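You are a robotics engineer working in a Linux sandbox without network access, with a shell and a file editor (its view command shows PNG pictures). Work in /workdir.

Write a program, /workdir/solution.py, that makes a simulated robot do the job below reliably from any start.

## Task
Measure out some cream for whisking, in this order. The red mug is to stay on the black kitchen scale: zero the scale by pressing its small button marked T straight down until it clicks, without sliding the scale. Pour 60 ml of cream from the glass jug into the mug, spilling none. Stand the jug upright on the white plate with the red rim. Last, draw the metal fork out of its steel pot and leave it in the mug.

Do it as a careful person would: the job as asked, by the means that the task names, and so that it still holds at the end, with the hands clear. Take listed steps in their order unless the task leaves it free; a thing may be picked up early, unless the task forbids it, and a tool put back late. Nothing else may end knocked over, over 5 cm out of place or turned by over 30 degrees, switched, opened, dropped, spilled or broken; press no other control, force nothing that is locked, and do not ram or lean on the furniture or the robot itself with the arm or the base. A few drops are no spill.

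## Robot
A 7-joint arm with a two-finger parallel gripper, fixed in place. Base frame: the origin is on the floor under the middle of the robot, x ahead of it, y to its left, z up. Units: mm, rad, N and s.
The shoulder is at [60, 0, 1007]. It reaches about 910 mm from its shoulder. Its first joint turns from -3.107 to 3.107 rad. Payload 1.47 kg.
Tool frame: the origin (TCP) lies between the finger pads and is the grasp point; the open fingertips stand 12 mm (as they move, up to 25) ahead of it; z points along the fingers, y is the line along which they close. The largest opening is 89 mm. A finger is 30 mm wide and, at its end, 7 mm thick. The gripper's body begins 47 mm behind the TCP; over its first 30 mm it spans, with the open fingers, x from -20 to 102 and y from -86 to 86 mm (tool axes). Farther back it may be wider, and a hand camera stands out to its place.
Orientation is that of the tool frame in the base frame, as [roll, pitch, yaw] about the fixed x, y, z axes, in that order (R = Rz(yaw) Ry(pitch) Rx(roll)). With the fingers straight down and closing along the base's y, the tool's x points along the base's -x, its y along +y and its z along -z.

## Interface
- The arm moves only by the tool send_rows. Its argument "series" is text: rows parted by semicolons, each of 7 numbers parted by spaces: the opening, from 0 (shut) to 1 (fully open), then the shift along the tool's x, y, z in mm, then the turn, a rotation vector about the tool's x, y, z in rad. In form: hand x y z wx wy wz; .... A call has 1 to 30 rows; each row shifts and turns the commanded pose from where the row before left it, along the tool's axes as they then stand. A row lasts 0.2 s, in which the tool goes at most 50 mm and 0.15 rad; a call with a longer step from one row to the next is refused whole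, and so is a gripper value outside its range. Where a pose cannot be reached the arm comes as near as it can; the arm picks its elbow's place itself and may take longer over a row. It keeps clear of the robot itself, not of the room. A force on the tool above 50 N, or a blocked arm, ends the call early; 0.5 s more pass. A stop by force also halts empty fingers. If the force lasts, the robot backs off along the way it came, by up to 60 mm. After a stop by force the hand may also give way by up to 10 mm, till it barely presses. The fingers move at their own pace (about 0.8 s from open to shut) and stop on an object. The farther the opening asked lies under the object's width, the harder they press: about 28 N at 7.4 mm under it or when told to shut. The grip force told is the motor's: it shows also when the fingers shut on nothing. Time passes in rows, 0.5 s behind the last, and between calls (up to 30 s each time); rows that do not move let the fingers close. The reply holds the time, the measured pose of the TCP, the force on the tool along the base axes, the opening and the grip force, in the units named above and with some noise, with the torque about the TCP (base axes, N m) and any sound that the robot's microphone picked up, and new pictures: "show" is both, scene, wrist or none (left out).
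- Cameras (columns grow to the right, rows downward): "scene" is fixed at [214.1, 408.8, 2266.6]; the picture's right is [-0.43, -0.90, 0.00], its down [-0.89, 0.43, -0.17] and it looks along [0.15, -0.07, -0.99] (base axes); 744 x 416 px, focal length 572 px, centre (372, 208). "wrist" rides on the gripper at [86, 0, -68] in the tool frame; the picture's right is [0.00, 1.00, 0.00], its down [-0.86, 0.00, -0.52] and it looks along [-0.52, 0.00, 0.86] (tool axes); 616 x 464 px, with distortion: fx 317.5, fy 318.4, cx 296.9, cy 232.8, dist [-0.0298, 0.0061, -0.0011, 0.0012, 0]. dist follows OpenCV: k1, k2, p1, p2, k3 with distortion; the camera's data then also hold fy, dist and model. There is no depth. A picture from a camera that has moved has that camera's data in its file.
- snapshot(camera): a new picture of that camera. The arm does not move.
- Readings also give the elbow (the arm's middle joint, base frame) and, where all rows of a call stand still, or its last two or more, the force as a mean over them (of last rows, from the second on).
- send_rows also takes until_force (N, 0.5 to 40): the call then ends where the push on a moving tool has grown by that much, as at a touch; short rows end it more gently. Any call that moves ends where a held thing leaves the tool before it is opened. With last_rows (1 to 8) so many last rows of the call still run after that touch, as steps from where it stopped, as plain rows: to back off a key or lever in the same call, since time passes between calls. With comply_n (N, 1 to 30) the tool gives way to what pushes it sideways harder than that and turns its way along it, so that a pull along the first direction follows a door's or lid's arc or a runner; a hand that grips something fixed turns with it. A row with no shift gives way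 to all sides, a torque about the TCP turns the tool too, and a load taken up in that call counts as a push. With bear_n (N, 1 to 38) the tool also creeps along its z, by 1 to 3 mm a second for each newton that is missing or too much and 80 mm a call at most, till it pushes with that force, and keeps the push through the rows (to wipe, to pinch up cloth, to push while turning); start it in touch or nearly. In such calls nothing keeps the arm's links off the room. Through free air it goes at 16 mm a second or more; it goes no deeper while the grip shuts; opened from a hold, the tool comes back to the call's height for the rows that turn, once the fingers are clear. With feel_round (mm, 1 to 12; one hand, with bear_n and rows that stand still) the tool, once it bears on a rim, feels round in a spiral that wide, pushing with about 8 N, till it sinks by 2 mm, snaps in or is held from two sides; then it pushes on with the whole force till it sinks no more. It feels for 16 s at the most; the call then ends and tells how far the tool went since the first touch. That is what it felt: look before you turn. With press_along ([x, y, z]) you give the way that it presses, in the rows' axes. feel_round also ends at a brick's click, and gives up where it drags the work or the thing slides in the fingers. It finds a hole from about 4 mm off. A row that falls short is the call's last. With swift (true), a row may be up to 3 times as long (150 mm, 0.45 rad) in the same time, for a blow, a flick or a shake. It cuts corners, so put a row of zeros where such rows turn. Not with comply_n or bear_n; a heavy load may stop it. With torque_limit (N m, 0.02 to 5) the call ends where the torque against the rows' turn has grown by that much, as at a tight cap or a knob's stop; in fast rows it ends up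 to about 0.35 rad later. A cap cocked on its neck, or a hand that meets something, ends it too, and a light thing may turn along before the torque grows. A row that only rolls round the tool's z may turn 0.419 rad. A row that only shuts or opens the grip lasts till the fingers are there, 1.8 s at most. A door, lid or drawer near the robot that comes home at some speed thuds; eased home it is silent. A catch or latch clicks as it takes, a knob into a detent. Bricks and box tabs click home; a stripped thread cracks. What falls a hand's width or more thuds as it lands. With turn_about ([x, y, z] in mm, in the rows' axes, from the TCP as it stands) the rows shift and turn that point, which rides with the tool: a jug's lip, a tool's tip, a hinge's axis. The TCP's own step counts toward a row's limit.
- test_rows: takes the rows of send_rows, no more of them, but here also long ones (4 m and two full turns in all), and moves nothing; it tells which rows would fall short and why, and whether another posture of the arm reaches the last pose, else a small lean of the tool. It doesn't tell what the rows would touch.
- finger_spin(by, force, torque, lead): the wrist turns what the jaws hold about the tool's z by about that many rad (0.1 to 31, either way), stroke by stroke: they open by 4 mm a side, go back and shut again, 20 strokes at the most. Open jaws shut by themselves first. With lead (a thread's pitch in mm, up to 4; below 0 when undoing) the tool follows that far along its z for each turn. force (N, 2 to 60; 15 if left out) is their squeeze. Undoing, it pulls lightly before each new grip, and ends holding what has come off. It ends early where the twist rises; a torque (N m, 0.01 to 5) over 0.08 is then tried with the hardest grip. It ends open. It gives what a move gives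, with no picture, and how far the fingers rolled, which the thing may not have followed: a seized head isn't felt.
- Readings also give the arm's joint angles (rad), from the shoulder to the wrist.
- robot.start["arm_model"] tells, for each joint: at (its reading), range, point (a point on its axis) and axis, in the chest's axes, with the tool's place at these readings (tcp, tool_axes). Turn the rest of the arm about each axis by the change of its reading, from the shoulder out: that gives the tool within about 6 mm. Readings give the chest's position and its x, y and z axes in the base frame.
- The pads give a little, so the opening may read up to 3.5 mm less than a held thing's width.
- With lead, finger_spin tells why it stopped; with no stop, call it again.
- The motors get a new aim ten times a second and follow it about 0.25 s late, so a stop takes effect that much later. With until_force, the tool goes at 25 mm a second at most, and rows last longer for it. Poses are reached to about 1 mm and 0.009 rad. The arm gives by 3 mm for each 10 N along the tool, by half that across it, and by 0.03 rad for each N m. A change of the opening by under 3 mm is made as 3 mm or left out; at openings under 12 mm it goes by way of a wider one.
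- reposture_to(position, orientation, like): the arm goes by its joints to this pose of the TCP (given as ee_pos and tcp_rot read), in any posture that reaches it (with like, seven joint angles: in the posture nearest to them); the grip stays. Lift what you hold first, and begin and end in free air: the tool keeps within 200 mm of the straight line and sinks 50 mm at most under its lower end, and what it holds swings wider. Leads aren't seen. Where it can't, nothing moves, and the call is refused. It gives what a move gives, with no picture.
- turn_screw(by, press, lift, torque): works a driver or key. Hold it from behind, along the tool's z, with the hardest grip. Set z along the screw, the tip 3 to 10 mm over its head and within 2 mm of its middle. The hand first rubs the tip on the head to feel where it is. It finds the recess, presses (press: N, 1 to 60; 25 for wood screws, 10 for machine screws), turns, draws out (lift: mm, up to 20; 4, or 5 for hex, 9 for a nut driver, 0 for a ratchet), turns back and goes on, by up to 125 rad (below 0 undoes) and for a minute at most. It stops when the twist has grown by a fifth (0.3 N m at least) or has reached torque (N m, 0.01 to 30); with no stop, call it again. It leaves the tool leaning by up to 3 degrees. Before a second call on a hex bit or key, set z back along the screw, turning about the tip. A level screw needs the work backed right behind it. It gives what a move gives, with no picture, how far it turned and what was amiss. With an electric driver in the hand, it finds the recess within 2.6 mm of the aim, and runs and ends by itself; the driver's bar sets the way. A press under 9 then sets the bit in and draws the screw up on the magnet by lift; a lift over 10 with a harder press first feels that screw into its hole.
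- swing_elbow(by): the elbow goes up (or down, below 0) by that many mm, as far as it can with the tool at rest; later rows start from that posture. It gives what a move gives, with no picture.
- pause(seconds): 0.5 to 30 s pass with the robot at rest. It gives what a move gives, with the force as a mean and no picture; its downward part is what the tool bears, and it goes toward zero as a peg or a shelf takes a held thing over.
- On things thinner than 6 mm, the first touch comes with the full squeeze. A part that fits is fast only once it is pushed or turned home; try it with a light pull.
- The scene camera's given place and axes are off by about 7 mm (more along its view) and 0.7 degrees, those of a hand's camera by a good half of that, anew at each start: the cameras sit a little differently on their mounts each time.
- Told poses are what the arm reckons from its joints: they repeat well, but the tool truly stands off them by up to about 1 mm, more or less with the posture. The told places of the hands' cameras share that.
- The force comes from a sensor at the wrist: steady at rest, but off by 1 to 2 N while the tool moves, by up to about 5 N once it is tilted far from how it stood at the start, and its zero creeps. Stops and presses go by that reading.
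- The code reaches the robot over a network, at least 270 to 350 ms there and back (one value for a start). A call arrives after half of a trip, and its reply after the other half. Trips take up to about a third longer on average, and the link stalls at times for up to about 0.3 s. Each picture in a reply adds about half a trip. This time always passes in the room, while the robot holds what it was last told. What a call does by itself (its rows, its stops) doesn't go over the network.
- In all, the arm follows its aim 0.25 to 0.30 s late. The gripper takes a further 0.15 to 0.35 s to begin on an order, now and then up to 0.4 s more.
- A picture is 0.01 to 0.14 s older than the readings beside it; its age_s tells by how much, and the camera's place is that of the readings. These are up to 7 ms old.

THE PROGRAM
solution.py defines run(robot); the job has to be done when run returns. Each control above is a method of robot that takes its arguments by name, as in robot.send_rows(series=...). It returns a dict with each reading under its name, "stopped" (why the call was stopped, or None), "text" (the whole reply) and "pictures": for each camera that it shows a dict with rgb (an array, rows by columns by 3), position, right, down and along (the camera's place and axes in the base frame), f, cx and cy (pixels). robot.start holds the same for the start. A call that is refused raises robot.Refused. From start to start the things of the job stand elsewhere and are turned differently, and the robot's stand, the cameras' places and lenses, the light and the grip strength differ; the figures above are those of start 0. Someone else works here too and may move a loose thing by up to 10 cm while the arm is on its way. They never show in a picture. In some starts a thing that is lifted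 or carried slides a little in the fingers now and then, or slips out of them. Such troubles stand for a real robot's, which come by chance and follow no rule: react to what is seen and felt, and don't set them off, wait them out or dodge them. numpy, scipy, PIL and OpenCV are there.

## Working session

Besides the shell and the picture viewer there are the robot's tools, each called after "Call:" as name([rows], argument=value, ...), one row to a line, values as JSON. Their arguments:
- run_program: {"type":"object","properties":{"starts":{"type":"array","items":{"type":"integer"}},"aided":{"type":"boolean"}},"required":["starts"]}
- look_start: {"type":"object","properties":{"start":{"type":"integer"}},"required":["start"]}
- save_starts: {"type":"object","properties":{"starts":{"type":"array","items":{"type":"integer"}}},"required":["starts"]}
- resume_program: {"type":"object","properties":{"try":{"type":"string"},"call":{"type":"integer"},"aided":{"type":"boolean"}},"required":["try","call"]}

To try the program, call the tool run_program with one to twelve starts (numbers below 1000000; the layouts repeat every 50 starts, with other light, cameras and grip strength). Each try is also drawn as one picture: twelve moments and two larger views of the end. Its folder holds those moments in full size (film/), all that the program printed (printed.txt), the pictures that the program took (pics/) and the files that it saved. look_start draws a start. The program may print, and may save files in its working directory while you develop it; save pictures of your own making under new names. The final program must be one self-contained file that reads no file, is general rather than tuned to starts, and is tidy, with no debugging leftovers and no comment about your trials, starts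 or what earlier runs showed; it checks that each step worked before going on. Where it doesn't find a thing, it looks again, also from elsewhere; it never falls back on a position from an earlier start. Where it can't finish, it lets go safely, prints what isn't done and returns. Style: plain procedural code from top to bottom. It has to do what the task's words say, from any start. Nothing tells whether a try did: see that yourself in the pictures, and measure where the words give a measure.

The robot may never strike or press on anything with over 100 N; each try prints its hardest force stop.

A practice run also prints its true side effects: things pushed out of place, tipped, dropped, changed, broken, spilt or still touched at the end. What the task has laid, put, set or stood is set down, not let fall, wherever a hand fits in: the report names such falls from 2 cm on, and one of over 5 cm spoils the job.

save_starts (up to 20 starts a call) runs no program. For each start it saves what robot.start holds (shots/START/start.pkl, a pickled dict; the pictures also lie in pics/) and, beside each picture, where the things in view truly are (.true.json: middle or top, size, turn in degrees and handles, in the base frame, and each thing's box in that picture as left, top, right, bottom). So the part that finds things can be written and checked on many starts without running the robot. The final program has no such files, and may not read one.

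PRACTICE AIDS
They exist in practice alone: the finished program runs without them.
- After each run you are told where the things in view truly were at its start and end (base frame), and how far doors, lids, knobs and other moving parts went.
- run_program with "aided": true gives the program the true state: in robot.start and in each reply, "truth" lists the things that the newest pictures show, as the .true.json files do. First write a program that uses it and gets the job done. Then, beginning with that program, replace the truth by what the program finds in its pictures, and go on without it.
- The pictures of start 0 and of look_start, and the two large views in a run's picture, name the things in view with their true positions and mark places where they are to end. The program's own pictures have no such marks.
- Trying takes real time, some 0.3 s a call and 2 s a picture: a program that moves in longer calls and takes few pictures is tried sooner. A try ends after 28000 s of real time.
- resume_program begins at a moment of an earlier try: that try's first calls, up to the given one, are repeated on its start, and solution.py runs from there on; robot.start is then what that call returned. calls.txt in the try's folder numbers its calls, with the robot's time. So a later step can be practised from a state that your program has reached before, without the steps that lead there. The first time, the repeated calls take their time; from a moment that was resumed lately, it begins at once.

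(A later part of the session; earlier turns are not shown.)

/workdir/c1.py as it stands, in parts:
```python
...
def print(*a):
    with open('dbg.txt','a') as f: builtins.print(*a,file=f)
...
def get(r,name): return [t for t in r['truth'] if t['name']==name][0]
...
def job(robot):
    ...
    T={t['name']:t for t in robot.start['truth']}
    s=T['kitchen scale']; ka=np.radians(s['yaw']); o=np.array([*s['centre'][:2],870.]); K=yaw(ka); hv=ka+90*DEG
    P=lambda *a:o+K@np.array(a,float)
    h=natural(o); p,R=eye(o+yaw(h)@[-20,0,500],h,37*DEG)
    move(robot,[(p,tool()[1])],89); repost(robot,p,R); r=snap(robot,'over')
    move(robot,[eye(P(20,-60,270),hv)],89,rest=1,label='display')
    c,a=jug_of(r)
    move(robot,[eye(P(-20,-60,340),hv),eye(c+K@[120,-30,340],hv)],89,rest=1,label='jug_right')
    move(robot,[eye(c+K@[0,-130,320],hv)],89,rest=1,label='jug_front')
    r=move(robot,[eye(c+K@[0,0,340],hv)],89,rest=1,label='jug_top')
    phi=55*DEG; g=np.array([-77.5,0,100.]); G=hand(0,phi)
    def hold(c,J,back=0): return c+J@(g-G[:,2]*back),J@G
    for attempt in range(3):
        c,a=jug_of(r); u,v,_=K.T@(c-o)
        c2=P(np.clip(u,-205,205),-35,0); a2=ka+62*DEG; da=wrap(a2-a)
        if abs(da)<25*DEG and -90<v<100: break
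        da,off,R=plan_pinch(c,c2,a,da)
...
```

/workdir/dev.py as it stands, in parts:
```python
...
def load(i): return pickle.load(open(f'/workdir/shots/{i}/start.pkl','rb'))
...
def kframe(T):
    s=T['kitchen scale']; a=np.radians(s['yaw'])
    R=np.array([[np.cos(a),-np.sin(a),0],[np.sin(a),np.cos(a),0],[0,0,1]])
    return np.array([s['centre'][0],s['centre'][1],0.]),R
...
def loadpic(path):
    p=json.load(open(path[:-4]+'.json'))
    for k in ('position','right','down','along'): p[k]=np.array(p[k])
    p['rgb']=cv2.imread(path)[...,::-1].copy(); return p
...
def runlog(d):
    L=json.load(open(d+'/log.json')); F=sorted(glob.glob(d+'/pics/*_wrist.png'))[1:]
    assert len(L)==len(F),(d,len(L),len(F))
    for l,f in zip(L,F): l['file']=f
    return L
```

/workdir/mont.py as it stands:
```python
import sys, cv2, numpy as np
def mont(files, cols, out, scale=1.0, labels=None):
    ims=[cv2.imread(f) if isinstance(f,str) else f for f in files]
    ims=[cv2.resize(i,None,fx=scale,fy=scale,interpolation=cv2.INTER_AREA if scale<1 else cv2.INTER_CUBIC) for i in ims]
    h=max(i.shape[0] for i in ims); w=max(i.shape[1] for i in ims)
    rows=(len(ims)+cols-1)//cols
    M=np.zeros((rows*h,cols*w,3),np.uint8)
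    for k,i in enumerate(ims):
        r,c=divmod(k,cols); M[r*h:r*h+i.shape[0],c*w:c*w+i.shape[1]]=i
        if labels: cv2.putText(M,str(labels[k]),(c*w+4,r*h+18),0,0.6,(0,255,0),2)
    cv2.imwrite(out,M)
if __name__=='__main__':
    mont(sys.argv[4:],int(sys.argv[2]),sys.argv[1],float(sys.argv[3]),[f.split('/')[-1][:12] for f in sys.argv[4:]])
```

View /workdir/tmp/a.png

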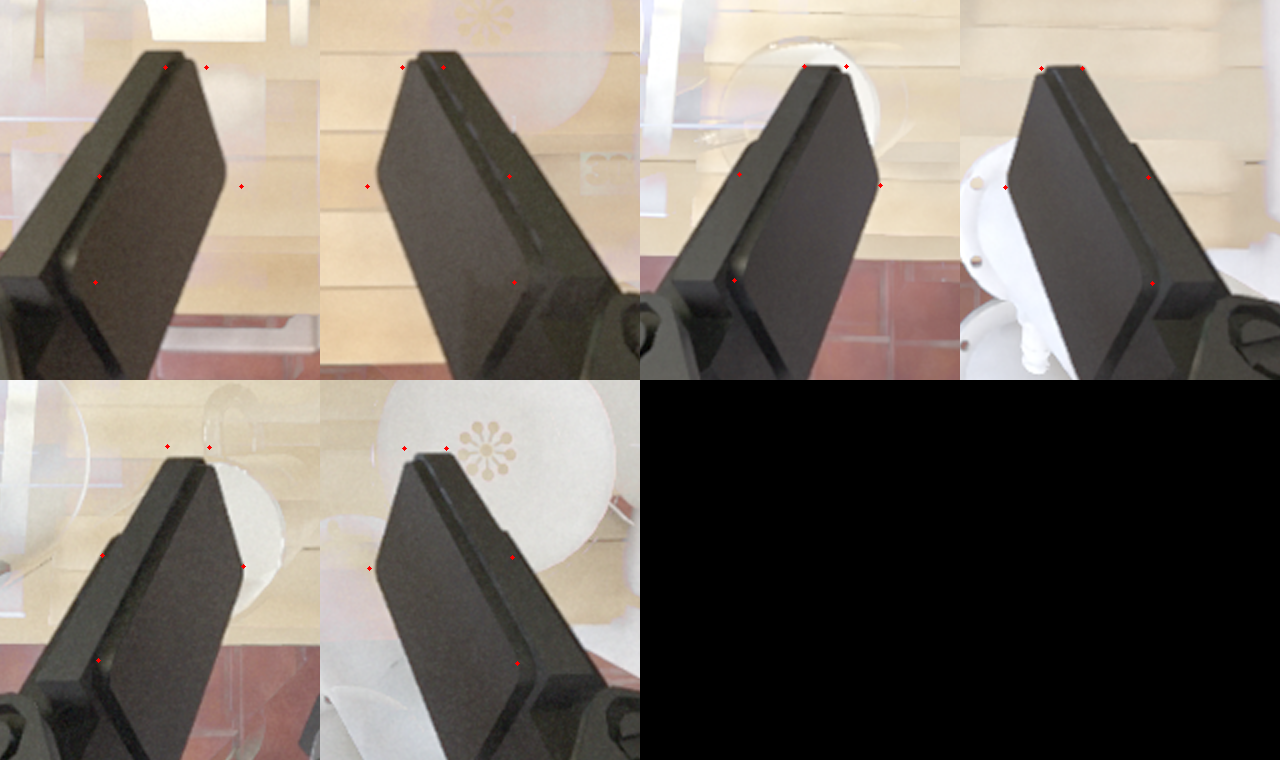

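```bash
cd /workdir; cat > core.py <<'E'
import cv2
import numpy as np
from scipy.spatial.transform import Rotation
UP = np.array([0.0, 0.0, 1.0]); DEG = np.pi / 180
def rotation(v): return Rotation.from_rotvec(v).as_matrix()
def yaw(a): return rotation(np.multiply.outer(a, UP))
def pitch(a): return rotation(np.multiply.outer(a, [0.0, 1.0, 0.0]))
def wrap(a): return (a + np.pi) % (2 * np.pi) - np.pi
def line(a,b,n):
    p=np.linspace(a,b,n+1); return np.stack([p[:-1],p[1:]],1)
def ring(r,z,n=48,a0=0,a1=2*np.pi):
    a=np.linspace(a0,a1,n+1); p=np.stack([r*np.cos(a),r*np.sin(a),z+0*a],1); p[:,:2]/=np.cos((a[1]-a[0])/2)
    return np.stack([p[:-1],p[1:]],1)
def camera(p,mount=np.zeros(6)):
    axes=np.column_stack([p['right'],p['down'],p['along']])
    return dict(p,at=p['position']+axes@mount[:3],axes=axes@rotation(mount[3:]))
def lens(pic,local):
    xy=np.clip(local[...,:2]/np.maximum(local[...,2:],1),-2,2); x,y=xy[...,0],xy[...,1]
    k1,k2,p1,p2,_=pic.get('dist') or [0]*5
    r2=x*x+y*y; g=1+r2*(k1+r2*k2)
    return np.stack([pic['f']*(x*g+2*p1*x*y+p2*(r2+2*x*x))+pic['cx'],pic.get('fy',pic['f'])*(y*g+2*p2*x*y+p1*(r2+2*y*y))+pic['cy']],-1)
def project(pic,P): return lens(pic,(P-pic['at'])@pic['axes'])
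def probe(img,px):
    m=px.reshape(-1,px.shape[-2],2).astype(np.float32)
    return cv2.remap(img,m,None,cv2.INTER_LINEAR).reshape(px.shape[:-1]+img.shape[2:])
def slopes(ch,blur=0.8):
    s=cv2.GaussianBlur(np.float32(ch),(0,0),blur)
    return np.dstack([cv2.Sobel(s,-1,1,0),cv2.Sobel(s,-1,0,1)])/8
def agreement(slope,ends,soft,signed=True):
    t=ends[...,1,:]-ends[...,0,:]; t/=np.linalg.norm(t,axis=-1,keepdims=True)+1e-9
    g=probe(slope,ends.mean(-2))
    across=g[...,0]*t[...,1]-g[...,1]*t[...,0]
    return ((across if signed else abs(across))-abs((g*t).sum(-1)))/(np.linalg.norm(g,axis=-1)+soft)
def search(score,guess,spread,first=1500,rounds=12):
    rng=np.random.default_rng(0); guess=np.array(guess,float)
    tries=guess+rng.uniform(-1,1,(first,len(guess)))*spread; marks=score(tries)
    for _ in range(rounds):
        keep=np.argsort(-marks)[:20]; best=tries[keep]
        new=best[rng.integers(0,8,200)]+rng.normal(size=(200,20))@(best-best.mean(0))/6
        tries=np.vstack([best,new]); marks=np.r_[marks[keep],score(new)]
    k=np.argmax(marks); return tries[k],marks[k]
E
cat > cal1.py <<'E'
from core import *
import dev,glob,pickle
from scipy.optimize import least_squares
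def fingers(half,g=(12.5,11,14.3,7,9)):
    za,zp,xp,t1,t2=g
    right=np.vstack([line([15,half+3,za],[15,half+6,za],2),line([-10,half,zp],[10,half,zp],6),line([-xp,half,-12],[-xp,half,6],6),line([15,half+t1,10],[15,half+t1,0],4),line([15,half+t2,-7],[15,half+t2,-22],6)])
    return np.vstack([right,right[:,::-1]*[1,-1,1]])
def box(u0,v0,w,h,z,n=6,m=2):
    return np.vstack([line([u0-w+m,v0-h,z],[u0+w-m,v0-h,z],n),line([u0+w,v0-h+m,z],[u0+w,v0+h-m,z],n),line([u0+w-m,v0+h,z],[u0-w+m,v0+h,z],n),line([u0-w,v0+h-m,z],[u0-w,v0-h+m,z],n)])
def measure(img,ends,reach=3,sign=1):
    t=ends[:,1]-ends[:,0]; t/=np.linalg.norm(t,axis=1,keepdims=True); n=np.stack([t[:,1],-t[:,0]],1); c=ends.mean(1)
    s=np.arange(-reach,reach+.01,.1); g=probe(slopes(img),c[:,None]+s[None,:,None]*n[:,None]); a=(g*n[:,None]).sum(-1)*sign
    w=np.clip(a-0.5*a.max(1,keepdims=True),0,None); d=(w*s).sum(1)/(w.sum(1)+1e-9)
    return c+d[:,None]*n,n,(a.max(1)>10)&(abs(d)<reach-1)
def runinfo(d):
    L=dev.runlog(d); T={t['name']:t for t in L[0]['truth']}; o,K=dev.kframe(T); o=-K@np.round(K.T@-o,-1); o[2]=870
    return L,T,o,K
def toolof(l): return np.array(l['ee_pos']),Rotation.from_euler('xyz',l['tcp_rot']).as_matrix()
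if __name__=='__main__':
  data=[]
  runs=sorted(glob.glob('runs/013_*'))+['runs/012_start28']
  for d in runs:
    L,T,o,K=runinfo(d); l=L[0]; pic=camera(dev.loadpic(l['file'])); p,R=toolof(l)
    local=lambda g:((fingers(44.4,g)@R.T+p)-pic['at'])@pic['axes']
    F=local((12.5,11,14.3,7,9)); sl=slopes(pic['rgb'][...,1])
    x,m=search(lambda X:agreement(sl,lens(pic,F-X[:,None,None]),15).mean(-1),[0,0,0],[8,8,12]); print(d,x.round(1),m.round(2))
    mount=np.r_[x,0,0,0]; obs=[]
    for l in L:
        raw=dev.loadpic(l['file']); pic=camera(raw,mount); p,R=toolof(l); img=pic['rgb'][...,1]
        if l['width']>85 and l['label'] in('over','over2','jug_right','display'):
            obs.append(('f',raw,p,R)+measure(img,project(pic,fingers(44.4)@R.T+p)))
        if l['label'].startswith('pour') and l['label'][-3:]!='0.0': continue
        D=box(0,-86,29,12,18)@K.T+o; e=project(pic,D)
        if e.min()>6 and e[...,0].max()<610 and e[...,1].max()<400:
            sl=slopes(img); s,m=search(lambda X:-agreement(sl,e+X[:,None,None],15).mean(-1),[0,0],[7,7],300,5)
            if m<0: s,m=search(lambda X:agreement(sl,e+X[:,None,None],15).mean(-1),[0,0],[7,7],300,5)
            s,m=search(lambda X:agreement(sl,e+X[:,None,None],15).mean(-1),[0,0],[7,7],300,5)
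            if m>0.4: obs.append(('d',raw,o,K)+measure(img,e+s))
    data.append((mount,obs)); print([o[0] for o in obs])
  def res(x,show=False):
    g=x[:5]; D=box(*x[5:10]); out=[]
    for k,(m0,obs) in enumerate(data):
        m=x[10+6*k:16+6*k]; out.append(m/[4,4,6,.006,.006,.006]*.3)
        for kind,raw,p,R,c,n,ok in obs:
            M=fingers(44.4,g) if kind=='f' else D
            r=((project(camera(raw,m),M.mean(1)@R.T+p)-c)*n).sum(1)[ok]; out.append(r)
            if show: print(kind,'%.2f'%r.std(),end=' ')
        if show: print('|',m[:3].round(1),np.degrees(m[3:]).round(2),m0[:3].round(1))
    return np.concatenate(out)
  x0=np.r_[12.5,11,14.3,7,9,0,-86,29,12,18,np.concatenate([m for m,_ in data])]
  s=least_squares(res,x0,loss='soft_l1',f_scale=0.4,x_scale='jac',max_nfev=25); res(s.x,True); print(s.x[:10].round(2))
  pickle.dump({d:s.x[10+6*k:16+6*k] for k,d in enumerate(runs)},open('tmp/mounts.pkl','wb'))
E
time python3 cal1.py
```

```text
runs/013_start53 [-1.2  1.9 -2.3] 0.53
['f', 'd', 'f', 'd', 'f', 'd', 'd', 'd', 'd', 'f', 'd']
runs/013_start54 [0.4 3.4 3.5] 0.48
['f', 'd', 'f', 'd', 'f', 'd', 'd', 'd', 'd', 'd', 'f', 'd']
runs/013_start55 [-1.4  1.9 -2. ] 0.56
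['f', 'd', 'f', 'd', 'f', 'd', 'd', 'd', 'd', 'f', 'd']
runs/013_start63 [1.4 0.8 0.3] 0.59
['f', 'd', 'f', 'd', 'f', 'd', 'd']
runs/013_start65 [ 0.   0.3 -1.3] 0.63
['f', 'd', 'f', 'd', 'f', 'd', 'd', 'd', 'd', 'd', 'd', 'd', 'd', 'f', 'd']
runs/013_start66 [-0.8 -0.9 -0.6] 0.58
['f', 'd', 'f', 'd', 'f', 'd', 'd', 'd', 'd', 'd', 'd', 'd', 'f', 'd']
runs/013_start74 [0.1 3.8 3.7] 0.49
['f', 'd', 'f', 'd', 'f', 'd', 'd', 'd', 'd', 'f', 'd']
runs/013_start75 [ 4.5  1.6 -3.8] 0.58
['f', 'd', 'f', 'd', 'f', 'd', 'd', 'd', 'd', 'f', 'd']
runs/012_start28 [ 1.  -1.4  4.2] 0.54
['f', 'd', 'f', 'd', 'f', 'd', 'd', 'd', 'd', 'd', 'd', 'd', 'd', 'd', 'd', 'f', 'd']
f 0.59 d 0.22 f 0.52 d 0.59 f 0.60 d 0.30 d 0.26 d 0.71 d 0.85 f 0.98 d 0.22 | [-1.8  1.5 -2.3] [-0.16  0.15 -0.21] [-1.2  1.9 -2.3]
f 0.51 d 0.18 f 0.77 d 0.19 f 0.31 d 0.07 d 0.16 d 0.17 d 0.45 d 0.15 f 1.47 d 0.21 | [0.6 3.6 3.6] [ 0.01 -0.05  0.04] [0.4 3.4 3.5]
f 0.50 d 0.16 f 1.03 d 0.32 f 0.50 d 0.13 d 0.21 d 0.27 d 0.15 f 0.83 d 0.13 | [-1.   1.5 -2. ] [-0.25  0.04  0.32] [-1.4  1.9 -2. ]
f 0.57 d 0.25 f 0.26 d 0.19 f 0.35 d 0.10 d 0.07 | [1.4 1.8 0.1] [ 0.46  0.   -0.1 ] [1.4 0.8 0.3]
f 0.27 d 0.14 f 0.31 d 0.15 f 0.25 d 0.11 d 0.22 d 0.16 d 0.43 d 0.09 d 0.07 d 0.07 d 0.18 f 0.93 d 0.10 | [-0.   0.9 -1.8] [0.26 0.09 0.15] [ 0.   0.3 -1.3]
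f 0.27 d 0.22 f 0.38 d 0.31 f 1.15 d 0.20 d 0.29 d 0.32 d 0.26 d 0.33 d 0.32 d 0.30 f 0.42 d 0.12 | [-1.  -0.2 -0.8] [0.36 0.29 0.38] [-0.8 -0.9 -0.6]
f 0.89 d 0.34 f 0.63 d 0.50 f 0.41 d 0.46 d 0.26 d 0.41 d 0.57 f 0.75 d 0.41 | [-0.2  3.4  4.2] [-0.36  0.09 -0.49] [0.1 3.8 3.7]
f 0.70 d 0.21 f 0.55 d 0.51 f 0.80 d 0.16 d 0.16 d 0.47 d 0.74 f 0.87 d 0.19 | [ 4.2  1.8 -3.7] [ 0.13  0.21 -0.09] [ 4.5  1.6 -3.8]
f 0.67 d 0.30 f 0.43 d 0.20 f 0.65 d 0.14 d 0.14 d 0.20 d 0.07 d 0.12 d 0.37 d 0.22 d 0.55 d 0.71 d 0.30 f 0.89 d 0.14 | [ 1.1 -1.4  4.1] [-0.25 -0.08 -0.21] [ 1.  -1.4  4.2]
[ 11.72  11.22  14.17   7.58   8.76   0.29 -85.35  30.26  12.26  18.27]
real	0m25.911s
user	0m26.049s
sys	0m1.149s
```

```bash
cd /workdir; cat > o1.py <<'E'
from core import *
from cal1 import *
from mont import mont
mounts=pickle.load(open('tmp/mounts.pkl','rb'))
d='runs/012_start28'; L,T,o,K=runinfo(d); ims=[]; out=[]
for l in L:
    if not (l['label'].startswith('pour') and float(l['label'][4:])>57 or l['label'] in('display','after')): continue
    pic=camera(dev.loadpic(l['file']),mounts[d]); img=pic['rgb'][...,1]; sl=slopes(img)
    D=box(0,-85.4,30.3,12.3,18.3)@K.T+o; e=project(pic,D)
    s,m=search(lambda X:agreement(sl,e+X[:,None,None],40).mean(-1),[0,0],[7,7],300,6)
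    u,v=np.meshgrid(np.arange(-32,32.01,.25),np.arange(14,-14.01,-.25))
    px=(project(pic,np.stack([u,v-85.4,18.3+0*u],-1)@K.T+o)+s).astype(np.float32)
    im=cv2.remap(np.ascontiguousarray(img),px,None,cv2.INTER_CUBIC); out.append(im); ims.append(cv2.cvtColor(im,cv2.COLOR_GRAY2BGR))
pickle.dump(out,open('tmp/crops.pkl','wb')); mont(ims,7,'tmp/a.png',0.75)
E
python3 o1.py
```

```text
(no output)
```

View /workdir/tmp/a.png

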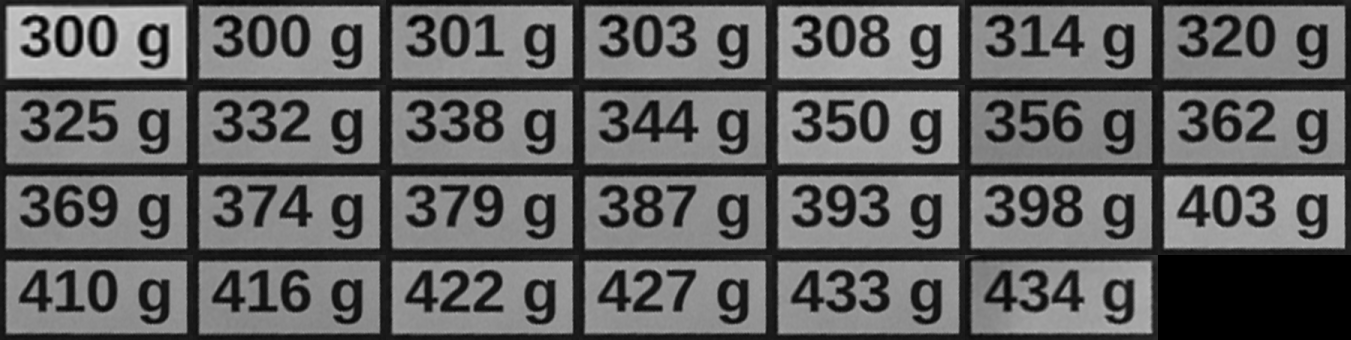

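```bash
cd /workdir; cat > o2.py <<'E'
import pickle,numpy as np,cv2
C=pickle.load(open('tmp/crops.pkl','rb'))
V=[300,300,301,303,308,314,320,325,332,338,344,350,356,362,369,374,379,387,393,398,403,410,416,422,427,433,434]
N=[np.clip((np.percentile(c[14:100,14:240],75)-c.astype(float))/(np.percentile(c[14:100,14:240],75)-np.percentile(c[14:100,14:240],3)),0,1).astype(np.float32) for c in C]
m=np.mean(N[1:3],0)[14:100]; col=m.max(0)>0.5
e=np.flatnonzero(np.diff(col)); print((e+.5)/4-32)
row=np.mean(N[1:3],0)[:,70:110].max(1)>0.5; print(14-(np.flatnonzero(np.diff(row))+.5)/4)
for P in (10.8,10.9,11,11.1):
  for x0 in (-20,-19.75,-19.5):
    G={d:[] for d in range(10)}
    for n,v in zip(N[1:],V[1:]):
        for k,ch in enumerate(str(v)):
            G[int(ch)].append(cv2.getRectSubPix(n,(44,62),((x0+k*P+32)*4,(14-1.7)*4)))
    print(P,x0,np.mean([np.std(g,0).mean() for g in G.values()]).round(4),end=' | ')
P=11.0;x0=-19.75
G={d:[] for d in range(10)}
for n,v in zip(N[1:],V[1:]):
    for k,ch in enumerate(str(v)): G[int(ch)].append(cv2.getRectSubPix(n,(44,57),((x0+k*P+32)*4,(14-1.7)*4)))
print()
A=[cv2.resize(np.mean(G[d],0),(10,13),interpolation=cv2.INTER_AREA) for d in range(10)]
for r in range(13): print(' '.join(''.join('#' if x>.68 else '+' if x>.33 else '.' for x in a[r]) for a in A))
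E
python3 o2.py
```

```text
[-30.125 -25.375 -15.375 -13.875  -4.375  -2.375   6.125  14.125  24.125
  30.125]
[ 12.125   9.125  -4.875 -12.125]
10.8 -20 0.0545 | 10.8 -19.75 0.0544 | 10.8 -19.5 0.0543 | 10.9 -20 0.044 | 10.9 -19.75 0.0439 | 10.9 -19.5 0.0438 | 11 -20 0.0341 | 11 -19.75 0.034 | 11 -19.5 0.0342 | 11.1 -20 0.0276 | 11.1 -19.75 0.0276 | 11.1 -19.5 0.0283 | 
..#####+.. ...###+... ..#####+.. .+#####+.. ....+###.. .#######+. ..+####+.. +########. .+#####+.. ..#####+..
.+##++##.. .+####+... .###+###+. +###+###+. ....####.. .##++++++. .+######+. +###++###. .###++##+. .###+###..
.##+..##+. .#++##+... +##...###. +##...##+. ...+####.. .##....... .##+..+++. ......##+. +##...+##. +##...##+.
+##...+##. .+..##+... ......+##. ......##+. ..+#++##.. .##....... +##....... .....+##.. +##...+##. +##...+##.
+##...+##. ....##+... ......##+. .....+##+. ..##.+##.. .##+###+.. +##.+++... .....##+.. .##+..##+. +##...+##.
+##...+##. ....##+... .....###.. ...+###+.. .+#+.+##.. +#######+. +#######+. ....+##... ..#####+.. +##+..###.
+##...+##. ....##+... ....###+.. ...####+.. +##..+##.. +##+..###. +##+..###. ....##+... .+##++##.. .########.
+##...+##. ....##+... ..+###.... .....+##+. ##+..+##.. ......+##. +##...+##. ...+##.... +##...+##. ..+##++##.
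+##...+##. ....##+... ..###..... ......+##. #########+ .......##. +##....##. ...##+.... +##....##. ......+##.
.##+..##+. ....##+... .###...... ##+...+##. +########+ +#+...+##. .##...+##. ..+##..... +##...+##. .++...##+.
.+##++##.. .+++##+++. +###+++++. +##+++##+. .....+##.. +##+++###. .###++###. ..+##..... +##+..###. .##++###..
..#####+.. .########+ +########. .+######.. .....+##.. .+######.. ..######.. ..+##..... .+######.. .+#####+..
...+++.... .++++++++. .++++++++. ...++++... ......++.. ...+++.... ...++++... ...++..... ...++++... ...+++....
```

```bash
cd /workdir; cat > o3.py <<'E'
from core import *
from cal1 import *
from mont import mont
mounts=pickle.load(open('tmp/mounts.pkl','rb'))
def jugtruth(l,off=23.5):
    j=[t for t in l['truth'] if t['name']=='cream jug'][0]; a=np.radians(j['yaw'])+np.pi
    c=np.array(j['centre'])+yaw(a)@[off,0,0]; c[2]=870; return c,wrap(a)
if __name__=='__main__':
  ims=[]
  for d in ['runs/013_start53','runs/013_start54','runs/013_start66','runs/013_start75']:
    L,T,o,K=runinfo(d); D={}
    for l in L: D.setdefault(l['label'],l)
    for k in ('jug_top','jug_right','pre'):
        l=D[k]; pic=camera(dev.loadpic(l['file']),mounts[d]); c,a=jugtruth(l)
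        u,v=np.meshgrid(np.arange(-105,75,.5),np.arange(70,-70,-.5))
        px=project(pic,np.stack([u,v,130+0*u],-1)@yaw(a).T+c).astype(np.float32)
        im=cv2.remap(np.ascontiguousarray(pic['rgb'][...,::-1]),px,None,cv2.INTER_CUBIC)
        for t in np.arange(0,6.28,np.pi/6): cv2.circle(im,(int(round(210+2*46*np.cos(t))),int(round(140+2*46*np.sin(t)))),1,(0,0,255),-1)
        ims.append(im)
  mont(ims,4,'tmp/a.png',1.0)
E
python3 o3.py
```

```text
(no output)
```

View /workdir/tmp/a.png

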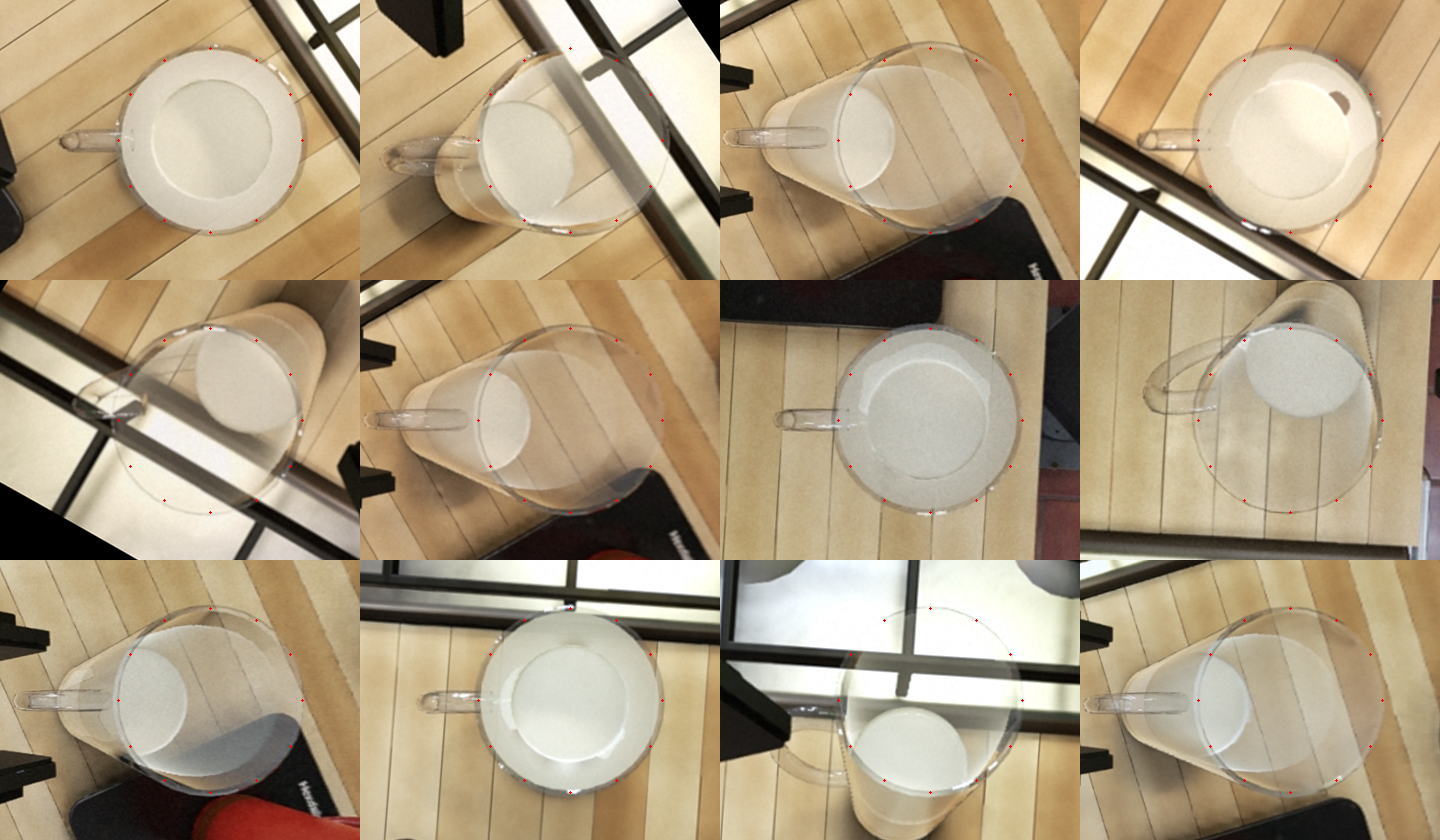

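```bash
cd /workdir; cat >> core.py <<'E'
def edges(channel,order,soft=4.0,blur=1.0):
    s=cv2.GaussianBlur(np.float32(channel),(0,0),0.7)
    g=(cv2.Sobel(s,-1,1,0)+1j*cv2.Sobel(s,-1,0,1))/8
    g=(g/np.hypot(abs(g),soft))**order
    return order,cv2.GaussianBlur(np.float32(np.dstack([g.real,g.imag])),(0,0),blur)
def support(field,ends):
    order,img=field
    z=ends[...,0]+1j*ends[...,1]; n=(z[...,1]-z[...,0])*1j; n=(n/(abs(n)+1e-9))**order
    g=probe(img,ends.mean(-2))
    return -(g[...,0]*n.real+g[...,1]*n.imag)*(1 if order==1 else -1)
def tube(pic,spine,r):
    side=np.cross(spine[...,1,:]-spine[...,0,:],spine.mean(-2)-pic['at']); side*=r/np.linalg.norm(side,axis=-1,keepdims=True)
    return np.concatenate([spine+side[...,None,:],spine-side[...,None,:]],-3)
def place(shape,at,turn=None):
    if turn is not None: shape=np.einsum('...ij,mkj->...mki',turn,shape)
    return shape+np.asarray(at)[...,None,None,:]
E
cat > j1.py <<'E'
from core import *
from cal1 import *
from o3 import jugtruth,mounts
import sys,time
runs=sorted(glob.glob('runs/013_*'))+['runs/012_start28']
for d in runs:
    L,T,o,K=runinfo(d); l=L[0]; pic=camera(dev.loadpic(l['file']),mounts[d]); c,a=jugtruth(l,22.5)
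    t0=time.time()
    B=pic['rgb'][...,2].astype(np.float32); Rr=pic['rgb'][...,0].astype(np.float32)
    f1=edges(B,1,6,1.3); f2=edges(B,2,3,1.0)
    u,v=np.meshgrid(np.arange(-400,400,5.),np.arange(-220,300,5.)); G=(np.stack([u,v,0*u],-1)@K.T+o).reshape(-1,3)
    rim=support(f2,project(pic,place(ring(46,130,24),G))).mean(-1)
    cream=np.max([support(f1,project(pic,place(ring(38.5,z,20),G))).mean(-1) for z in (50,60,70)],0)
    base=support(f2,project(pic,place(ring(38,4,20),G))).mean(-1)
    px=project(pic,place(ring(22,60,8),G)).mean(-2); wh=probe(cv2.GaussianBlur(B,(0,0),1.5),px).min(-1)/np.percentile(B,97)
    px=project(pic,place(ring(70,0,12),G)).mean(-2); ctr=wh-np.sort(probe(cv2.GaussianBlur(B,(0,0),1.5),px),-1)[:,5]/np.percentile(B,97)
    near=np.linalg.norm(G-c,axis=1)<8; far=np.linalg.norm(G-c,axis=1)>40
    print(d[-7:],end=' ')
    for n,s in (('rim',rim),('cream',cream),('base',base),('wh',wh),('ctr',ctr),('sum',rim+cream+ctr),('sum2',rim+cream+base*.5+np.minimum(ctr,.2)*2+wh*.5)):
        print('%s %.2f/%.2f'%(n,s[near].max(),s[far].max()),end=' | ')
    print((K.T@(G[far][np.argmax(s[far])]-o)).round(),'%.1fs'%(time.time()-t0))
E
python3 j1.py
```

```text
start53 rim 0.47/0.73 | cream 0.46/0.59 | base 0.29/0.83 | wh 0.76/1.04 | ctr 0.09/0.61 | sum 0.97/0.92 | sum2 1.55/1.35 | [-375.   50.    0.] 2.1s
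start54 rim 0.24/0.62 | cream 0.51/0.58 | base 0.28/0.78 | wh 0.76/1.05 | ctr 0.12/0.54 | sum 0.74/0.92 | sum2 1.32/1.44 | [-375.  145.    0.] 1.2s
start55 rim 0.17/0.60 | cream 0.63/0.53 | base 0.41/0.76 | wh 0.82/0.99 | ctr 0.29/0.84 | sum 0.99/1.25 | sum2 1.70/1.43 | [-370.   45.    0.] 1.3s
start63 rim 0.14/0.86 | cream 0.13/0.65 | base 0.22/0.86 | wh 0.10/1.05 | ctr -0.02/0.59 | sum 0.07/1.03 | sum2 0.13/1.48 | [-380.  150.    0.] 1.3s
start65 rim 0.26/0.73 | cream 0.11/0.62 | base 0.30/0.86 | wh 0.04/1.01 | ctr -0.33/0.52 | sum -0.09/0.84 | sum2 -0.30/1.50 | [-365.  145.    0.] 1.3s
start66 rim 0.34/0.88 | cream 0.17/0.56 | base 0.52/0.82 | wh 0.14/1.03 | ctr -0.17/0.66 | sum 0.24/0.97 | sum2 0.31/1.42 | [-375.  145.    0.] 1.7s
start74 rim 0.52/0.59 | cream 0.49/0.59 | base 0.14/0.84 | wh 0.80/1.00 | ctr 0.10/0.62 | sum 0.99/0.80 | sum2 1.53/1.44 | [-365.  140.    0.] 1.2s
start75 rim 0.18/0.84 | cream 0.52/0.56 | base 0.27/0.83 | wh 0.84/1.05 | ctr 0.32/0.48 | sum 0.85/0.87 | sum2 1.52/1.39 | [-375.  145.    0.] 1.6s
start28 rim 0.51/0.69 | cream 0.38/0.54 | base 0.33/0.82 | wh 0.79/1.03 | ctr 0.23/0.59 | sum 1.06/1.00 | sum2 1.76/1.37 | [-375.  145.    0.] 1.2s
```

```bash
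cd /workdir; python3 - <<'E'
from cal1 import *
from mont import mont
ims=[]
for s in (53,54,55,63,65,66,74,75):
    L=dev.runlog('runs/013_start%d'%s); ims.append(cv2.imread(L[0]['file'])[40:420,:380])
mont(ims,4,'tmp/a.png',1.0)
E
```

```text
(no output)
```

View /workdir/tmp/a.png

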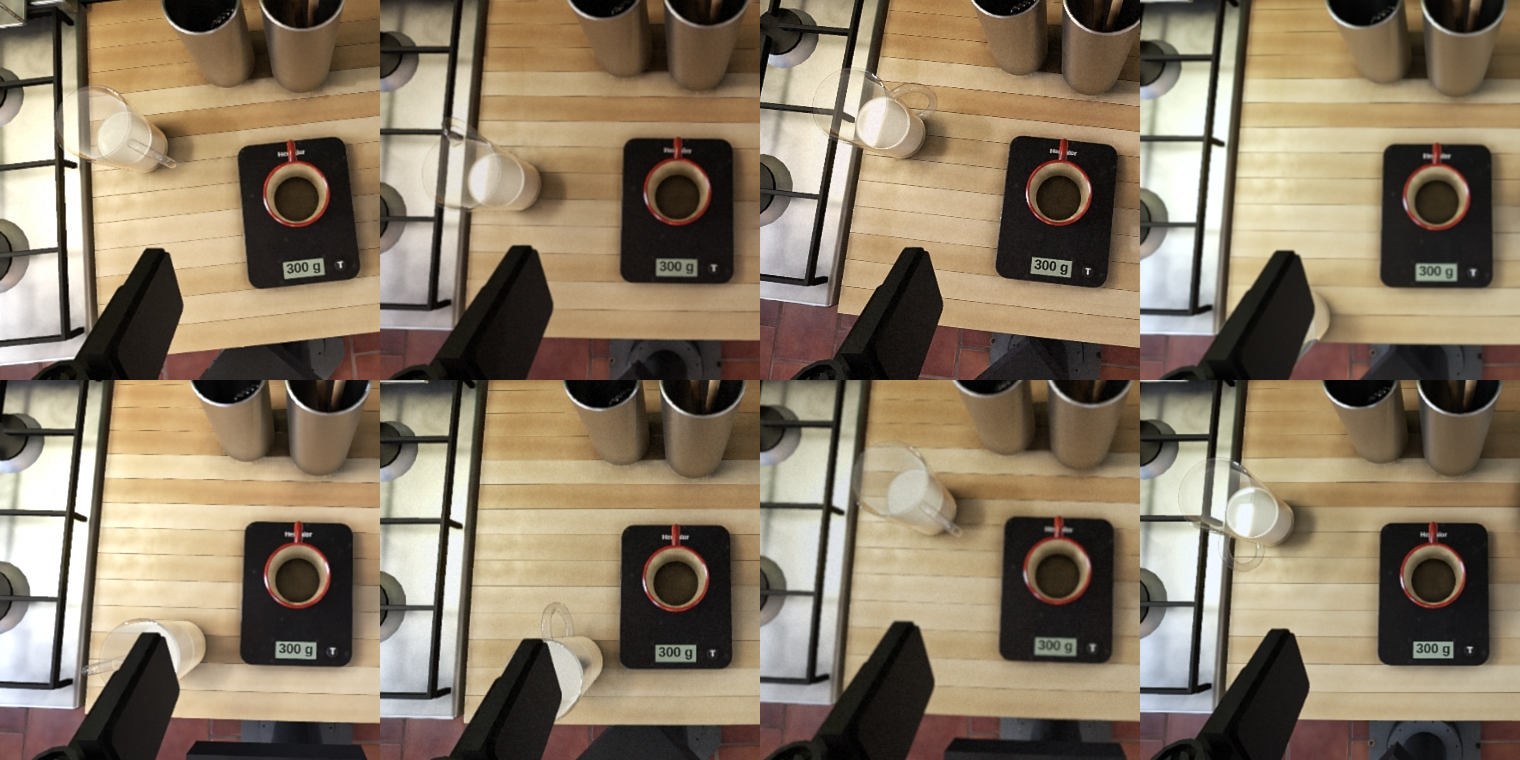

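```bash
cd /workdir; cat > j1.py <<'E'
from core import *
from cal1 import *
from o3 import jugtruth,mounts
import sys,time
runs=sorted(glob.glob('runs/013_*'))+['runs/012_start28']
def marks(pic,G):
    rgb=cv2.GaussianBlur(np.float32(pic['rgb']),(0,0),1.2); B=rgb[...,2]; pale=np.minimum(2*B-rgb[...,0],B)
    inner=probe(pale,project(pic,place(np.vstack([ring(26,60,8),ring(12,60,4),ring(20,30,4)]),G)).mean(-2))
    outer=probe(pale,project(pic,place(ring(64,40,16),G)).mean(-2))
    top=np.percentile(B,90)
    ctr=(np.sort(inner,-1)[:,2]-np.sort(outer,-1)[:,10])/top
    keep=np.argsort(-ctr)[:1500]; G=G[keep]; ctr=ctr[keep]
    f1=edges(pale,1,3,1.5); f2=edges(pic['rgb'][...,2],2,2,1.0)
    rim=support(f2,project(pic,place(ring(46,130,32),G)))
    cream=np.max([np.sort(support(f1,project(pic,place(ring(39,z,24),G))),-1)[:,:16].mean(-1) for z in (45,55,65,75)],0)
    return G,dict(ctr=ctr,rim=rim.mean(-1),cream=cream,sum=np.minimum(ctr,.2)*3+rim.mean(-1)+cream)
for d in runs:
  L,T,o,K=runinfo(d); D={}
  for l in L: D.setdefault(l['label'],l)
  for lab in ('over','over2','jug_right','jug_front','jug_top'):
    if lab not in D: continue
    l=D[lab]; pic=camera(dev.loadpic(l['file']),mounts[d]); c,a=jugtruth(l,22.5)
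    if d[-2:] in('63','65','66') and lab=='over' or d[-2:]=='28' and lab=='over2': continue
    u,v=np.meshgrid(np.arange(-360,360,4.),np.arange(-220,250,4.)); G=(np.stack([u,v,0*u],-1)@K.T+o).reshape(-1,3)
    G,M=marks(pic,G)
    near=np.linalg.norm(G-c,axis=1)<15; far=np.linalg.norm(G-c,axis=1)>40
    print(d[-2:],lab.ljust(9),end=' ')
    if not near.any(): print('none'); continue
    for n,s in M.items(): print('%s %.2f/%.2f'%(n,s[near].max(),s[far].max()),end=' | ')
    print((K.T@(G[far][np.argmax(s[far])]-o)).round()[:2],(G[np.argmax(s)]-c).round()[:2])
E
time python3 j1.py
```

```text
53 over      ctr 0.27/0.61 | rim 0.50/0.30 | cream 0.64/0.35 | sum 1.66/0.93 | [152. -56.] [4. 2.]
53 over2     ctr 0.34/0.62 | rim 0.55/0.28 | cream 0.27/0.30 | sum 1.22/0.98 | [152. -80.] [3. 2.]
53 jug_right ctr 0.49/0.72 | rim 0.50/0.17 | cream 0.24/0.15 | sum 1.34/0.73 | [-192.  -12.] [1. 5.]
53 jug_front ctr 0.48/0.74 | rim 0.30/0.34 | cream 0.48/0.19 | sum 1.16/0.98 | [-360.   28.] [9. 7.]
53 jug_top   ctr 0.11/0.54 | rim 0.76/0.20 | cream 0.14/0.25 | sum 0.93/0.77 | [-360.  184.] [ 1. -1.]
54 over      ctr 0.20/0.55 | rim 0.30/0.30 | cream 0.68/0.37 | sum 1.12/0.98 | [192.  -4.] [-26.  25.]
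54 over2     ctr 0.29/0.54 | rim 0.46/0.29 | cream 0.26/0.31 | sum 1.12/0.94 | [188. -12.] [ 1. -1.]
54 jug_right ctr 0.47/0.17 | rim 0.39/0.19 | cream 0.45/0.20 | sum 1.04/0.74 | [-144.  -28.] [2. 8.]
54 jug_front ctr 0.57/0.49 | rim 0.29/0.39 | cream 0.46/0.34 | sum 1.29/1.15 | [-360.  -84.] [2. 3.]
54 jug_top   ctr 0.29/0.44 | rim 0.76/0.38 | cream 0.51/0.24 | sum 1.64/1.01 | [-360.   44.] [-0. -0.]
55 over      ctr 0.38/0.43 | rim 0.31/0.25 | cream 0.72/0.33 | sum 1.63/0.87 | [200.  24.] [ 2. -1.]
55 over2     ctr 0.31/0.21 | rim 0.49/0.29 | cream 0.19/0.36 | sum 1.19/0.75 | [208.   8.] [-2. -2.]
55 jug_right ctr 0.65/0.22 | rim 0.37/0.19 | cream 0.49/0.31 | sum 1.22/0.75 | [104. -20.] [4. 1.]
55 jug_front ctr 0.70/0.56 | rim 0.36/0.26 | cream 0.61/0.25 | sum 1.36/1.06 | [-360.   20.] [4. 1.]
55 jug_top   ctr 0.35/0.27 | rim 0.67/0.28 | cream 0.56/0.14 | sum 1.49/0.72 | [-360.  164.] [4. 1.]
63 jug_right ctr 0.49/0.79 | rim 0.51/0.22 | cream 0.52/0.24 | sum 1.40/0.76 | [176. -24.] [1. 3.]
63 jug_front ctr 0.41/0.29 | rim 0.43/0.22 | cream 0.38/0.21 | sum 1.31/0.78 | [-360. -104.] [4. 1.]
65 over2     ctr 0.52/0.34 | rim 0.43/0.33 | cream 0.38/0.36 | sum 1.25/0.95 | [-356.   44.] [ 2. -0.]
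65 jug_right ctr 0.47/0.72 | rim 0.54/0.23 | cream 0.17/0.16 | sum 1.13/0.66 | [208.  68.] [8. 3.]
65 jug_front ctr 0.38/0.54 | rim 0.35/0.14 | cream 0.33/0.20 | sum 1.01/0.67 | [-148.  -44.] [12. -1.]
65 jug_top   ctr 0.24/0.60 | rim 0.76/0.21 | cream 0.48/0.22 | sum 1.60/0.88 | [-356.  -80.] [ 4. -1.]
66 over2     ctr 0.57/0.57 | rim 0.44/0.33 | cream 0.40/0.46 | sum 1.33/1.00 | [212. -24.] [ 1. -2.]
66 jug_right ctr 0.44/0.79 | rim 0.52/0.23 | cream 0.33/0.29 | sum 1.03/0.71 | [236. -24.] [2. 1.]
66 jug_front ctr 0.42/0.55 | rim 0.39/0.12 | cream 0.22/0.11 | sum 0.94/0.64 | [-128.  -60.] [11.  9.]
66 jug_top   ctr 0.27/0.19 | rim 0.75/0.13 | cream 0.35/0.23 | sum 1.48/0.62 | [ 104. -136.] [2. 1.]
74 over      ctr 0.26/0.31 | rim 0.58/0.30 | cream 0.67/0.49 | sum 1.70/1.07 | [-360.   44.] [3. 2.]
74 over2     ctr 0.28/0.32 | rim 0.45/0.30 | cream 0.26/0.54 | sum 1.22/1.08 | [-360.   44.] [-3. -3.]
74 jug_right ctr 0.51/0.43 | rim 0.46/0.19 | cream 0.39/0.21 | sum 1.27/0.84 | [144.  -8.] [-5.  2.]
74 jug_front ctr 0.54/0.66 | rim 0.28/0.26 | cream 0.47/0.23 | sum 1.19/0.88 | [-356.   20.] [ 7. -2.]
74 jug_top   ctr 0.27/0.58 | rim 0.71/0.37 | cream 0.48/0.21 | sum 1.56/0.88 | [-356.  176.] [-1. -2.]
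75 over      ctr 0.35/0.20 | rim 0.19/0.32 | cream 0.63/0.35 | sum 1.42/0.84 | [132. -28.] [ 4. -3.]
75 over2     ctr 0.32/0.20 | rim 0.55/0.33 | cream 0.29/0.35 | sum 1.37/0.82 | [136. -40.] [ 3. -1.]
75 jug_right ctr 0.51/0.40 | rim 0.36/0.17 | cream 0.38/0.17 | sum 1.08/0.73 | [124.  -4.] [1. 6.]
75 jug_front ctr 0.40/0.54 | rim 0.35/0.34 | cream 0.35/0.22 | sum 1.17/1.05 | [-360.   24.] [ 4. -3.]
75 jug_top   ctr 0.38/0.22 | rim 0.68/0.23 | cream 0.45/0.15 | sum 1.40/0.83 | [-360.  172.] [4. 3.]
28 over      ctr 0.32/0.68 | rim 0.52/0.28 | cream 0.66/0.24 | sum 1.66/0.98 | [152. -92.] [ 5. -3.]
28 jug_right ctr 0.50/0.77 | rim 0.40/0.26 | cream 0.33/0.16 | sum 1.16/0.77 | [148. -72.] [-4. 11.]
28 jug_front ctr 0.61/0.70 | rim 0.36/0.18 | cream 0.51/0.18 | sum 1.17/0.82 | [-360.   20.] [ 5. -3.]
28 jug_top   ctr 0.33/0.55 | rim 0.75/0.31 | cream 0.31/0.28 | sum 1.37/1.08 | [-360.  148.] [ 2. -0.]
real	0m25.149s
user	0m20.722s
sys	0m4.814s
```

```bash
cd /workdir; cat > j2.py <<'E'
from core import *
from cal1 import *
from o3 import jugtruth,mounts
import sys,time
runs=sorted(glob.glob('runs/013_*'))+['runs/012_start28']
def chain(p,n):
    return np.vstack([line(a,b,n) for a,b in zip(p[:-1],p[1:])])
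SP=chain(np.array([[-50,0,115.5],[-57,0,116],[-66,0,113],[-74,0,104],[-79,0,87],[-77,0,68],[-72,0,54],[-63,0,43]]),3)
def rimscore(pics,X,rr=(45,47.3)):
    S=np.vstack([ring(r,130,48) for r in rr])
    return np.mean([support(p['f2'],project(p,place(S,X))).mean(-1) for p in pics],0)
def handle(pics,c,A,r=5.5):
    sp=place(SP,c+0*A[:,None],yaw(A))
    return np.array([support(p['f2'],project(p,tube(p,sp,r))).mean(-1) for p in pics])
def prep(l,d):
    p=camera(dev.loadpic(l['file']),mounts[d]); p['f2']=edges(p['rgb'][...,2],2,2,0.8); return p
if __name__=='__main__':
 for d in runs:
  L,T,o,K=runinfo(d); D={}
  for l in L: D.setdefault(l['label'],l)
  print(d[-2:],end=' ')
  for lab in ('jug_top','hover','pre','pre2'):
    if lab not in D: continue
    l=D[lab]; pic=prep(l,d); c,a=jugtruth(l,22.5)
    x,m=search(lambda X:rimscore([pic],np.c_[X,870+0*X[:,0]]),c[:2]+[5,-4],[20,20]); cc=np.r_[x,870]
    A=np.arange(-180,180,1.)*DEG; h=handle([pic],cc,A)[0]; far=abs(wrap(A-a))>15*DEG
    print(lab,(yaw(a).T@(cc-c))[:2].round(1),'%.2f h %+.0f %.2f/%.2f'%(m,wrap(A[np.argmax(h)]-a)/DEG,h[~far].max(),h[far].max()),end=' | ')
    if lab=='jug_top':
        H=handle([pic,prep(D['jug_right'],d),prep(D['jug_front'],d)],cc,A)
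        for h in (H[1],H[2],H.mean(0)): print('%+.0f %.2f/%.2f'%(wrap(A[np.argmax(h)]-a)/DEG,h[~far].max(),h[far].max()),end=' | ')
        print(end='\n     ')
  print()
E
time python3 j2.py
```

```text
53 jug_top [0.9 0.2] 0.75 h +1 0.52/0.18 | -1 0.40/0.20 | -0 0.37/0.35 | -0 0.39/0.06 | 
     hover [-1.6 -1.7] 0.40 h +36 0.26/0.32 | pre [1.  1.2] 0.60 h +0 0.48/0.18 | pre2 [1.3 0.9] 0.53 h +0 0.53/0.25 | 
54 jug_top [-1.   0.7] 0.71 h -0 0.55/0.17 | -1 0.31/0.25 | -162 0.07/0.19 | -1 0.29/0.06 | 
     hover [-0.2  1.6] 0.40 h -3 0.21/0.21 | pre [0.5 0.1] 0.57 h -1 0.51/0.21 | pre2 [ 0.3 -0.4] 0.56 h +0 0.58/0.25 | 
55 jug_top [-0.5 -0.7] 0.69 h -1 0.43/0.26 | +9 0.28/0.21 | -74 0.22/0.25 | -0 0.28/0.08 | 
     hover [0.8 1. ] 0.47 h -0 0.38/0.28 | pre [ 0.8 -0. ] 0.56 h +0 0.44/0.17 | pre2 [0.5 0.6] 0.56 h +1 0.62/0.22 | 
63 
65 jug_top [0.8 1.9] 0.74 h -0 0.58/0.23 | +3 0.44/0.20 | -0 0.33/0.26 | +2 0.38/0.09 | 
     hover [1.6 0.8] 0.54 h -48 0.20/0.32 | pre [ 0.6 -0.5] 0.67 h -0 0.59/0.21 | pre2 [0.1 0.1] 0.63 h +1 0.57/0.27 | 
66 jug_top [-1.1  0.6] 0.71 h -0 0.62/0.39 | -2 0.33/0.26 | -60 0.07/0.14 | -1 0.32/0.13 | 
     hover [0.3 0.8] 0.46 h -4 0.27/0.17 | pre [ 0.5 -0.8] 0.71 h -1 0.51/0.13 | pre2 [-0.3  0. ] 0.55 h +0 0.53/0.28 | 
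74 jug_top [-0.6  0.3] 0.71 h +1 0.39/0.34 | -1 0.35/0.19 | +2 0.35/0.18 | +1 0.31/0.13 | 
     hover [1.  1.7] 0.40 h +28 0.23/0.40 | pre [ 0.7 -1.2] 0.58 h +0 0.41/0.20 | pre2 [-0.6 -0.1] 0.57 h +1 0.52/0.23 | 
75 jug_top [1.2 0.3] 0.66 h +0 0.50/0.20 | -4 0.34/0.22 | +0 0.48/0.25 | +0 0.39/0.09 | 
     hover [0.  0.6] 0.45 h +5 0.35/0.24 | pre [-0.3 -1. ] 0.57 h +0 0.57/0.22 | pre2 [-0.2 -0.5] 0.55 h +0 0.55/0.25 | 
28 jug_top [-0.9  0.6] 0.71 h +0 0.50/0.25 | -2 0.28/0.22 | +85 0.04/0.20 | +0 0.26/0.09 | 
     hover [-0.9  2.8] 0.49 h -1 0.37/0.27 | pre [ 1.1 -0. ] 0.65 h -1 0.53/0.22 | pre2 [0.4 0.2] 0.60 h +0 0.61/0.26 | 
real	0m9.414s
user	0m9.046s
sys	0m0.594s
```

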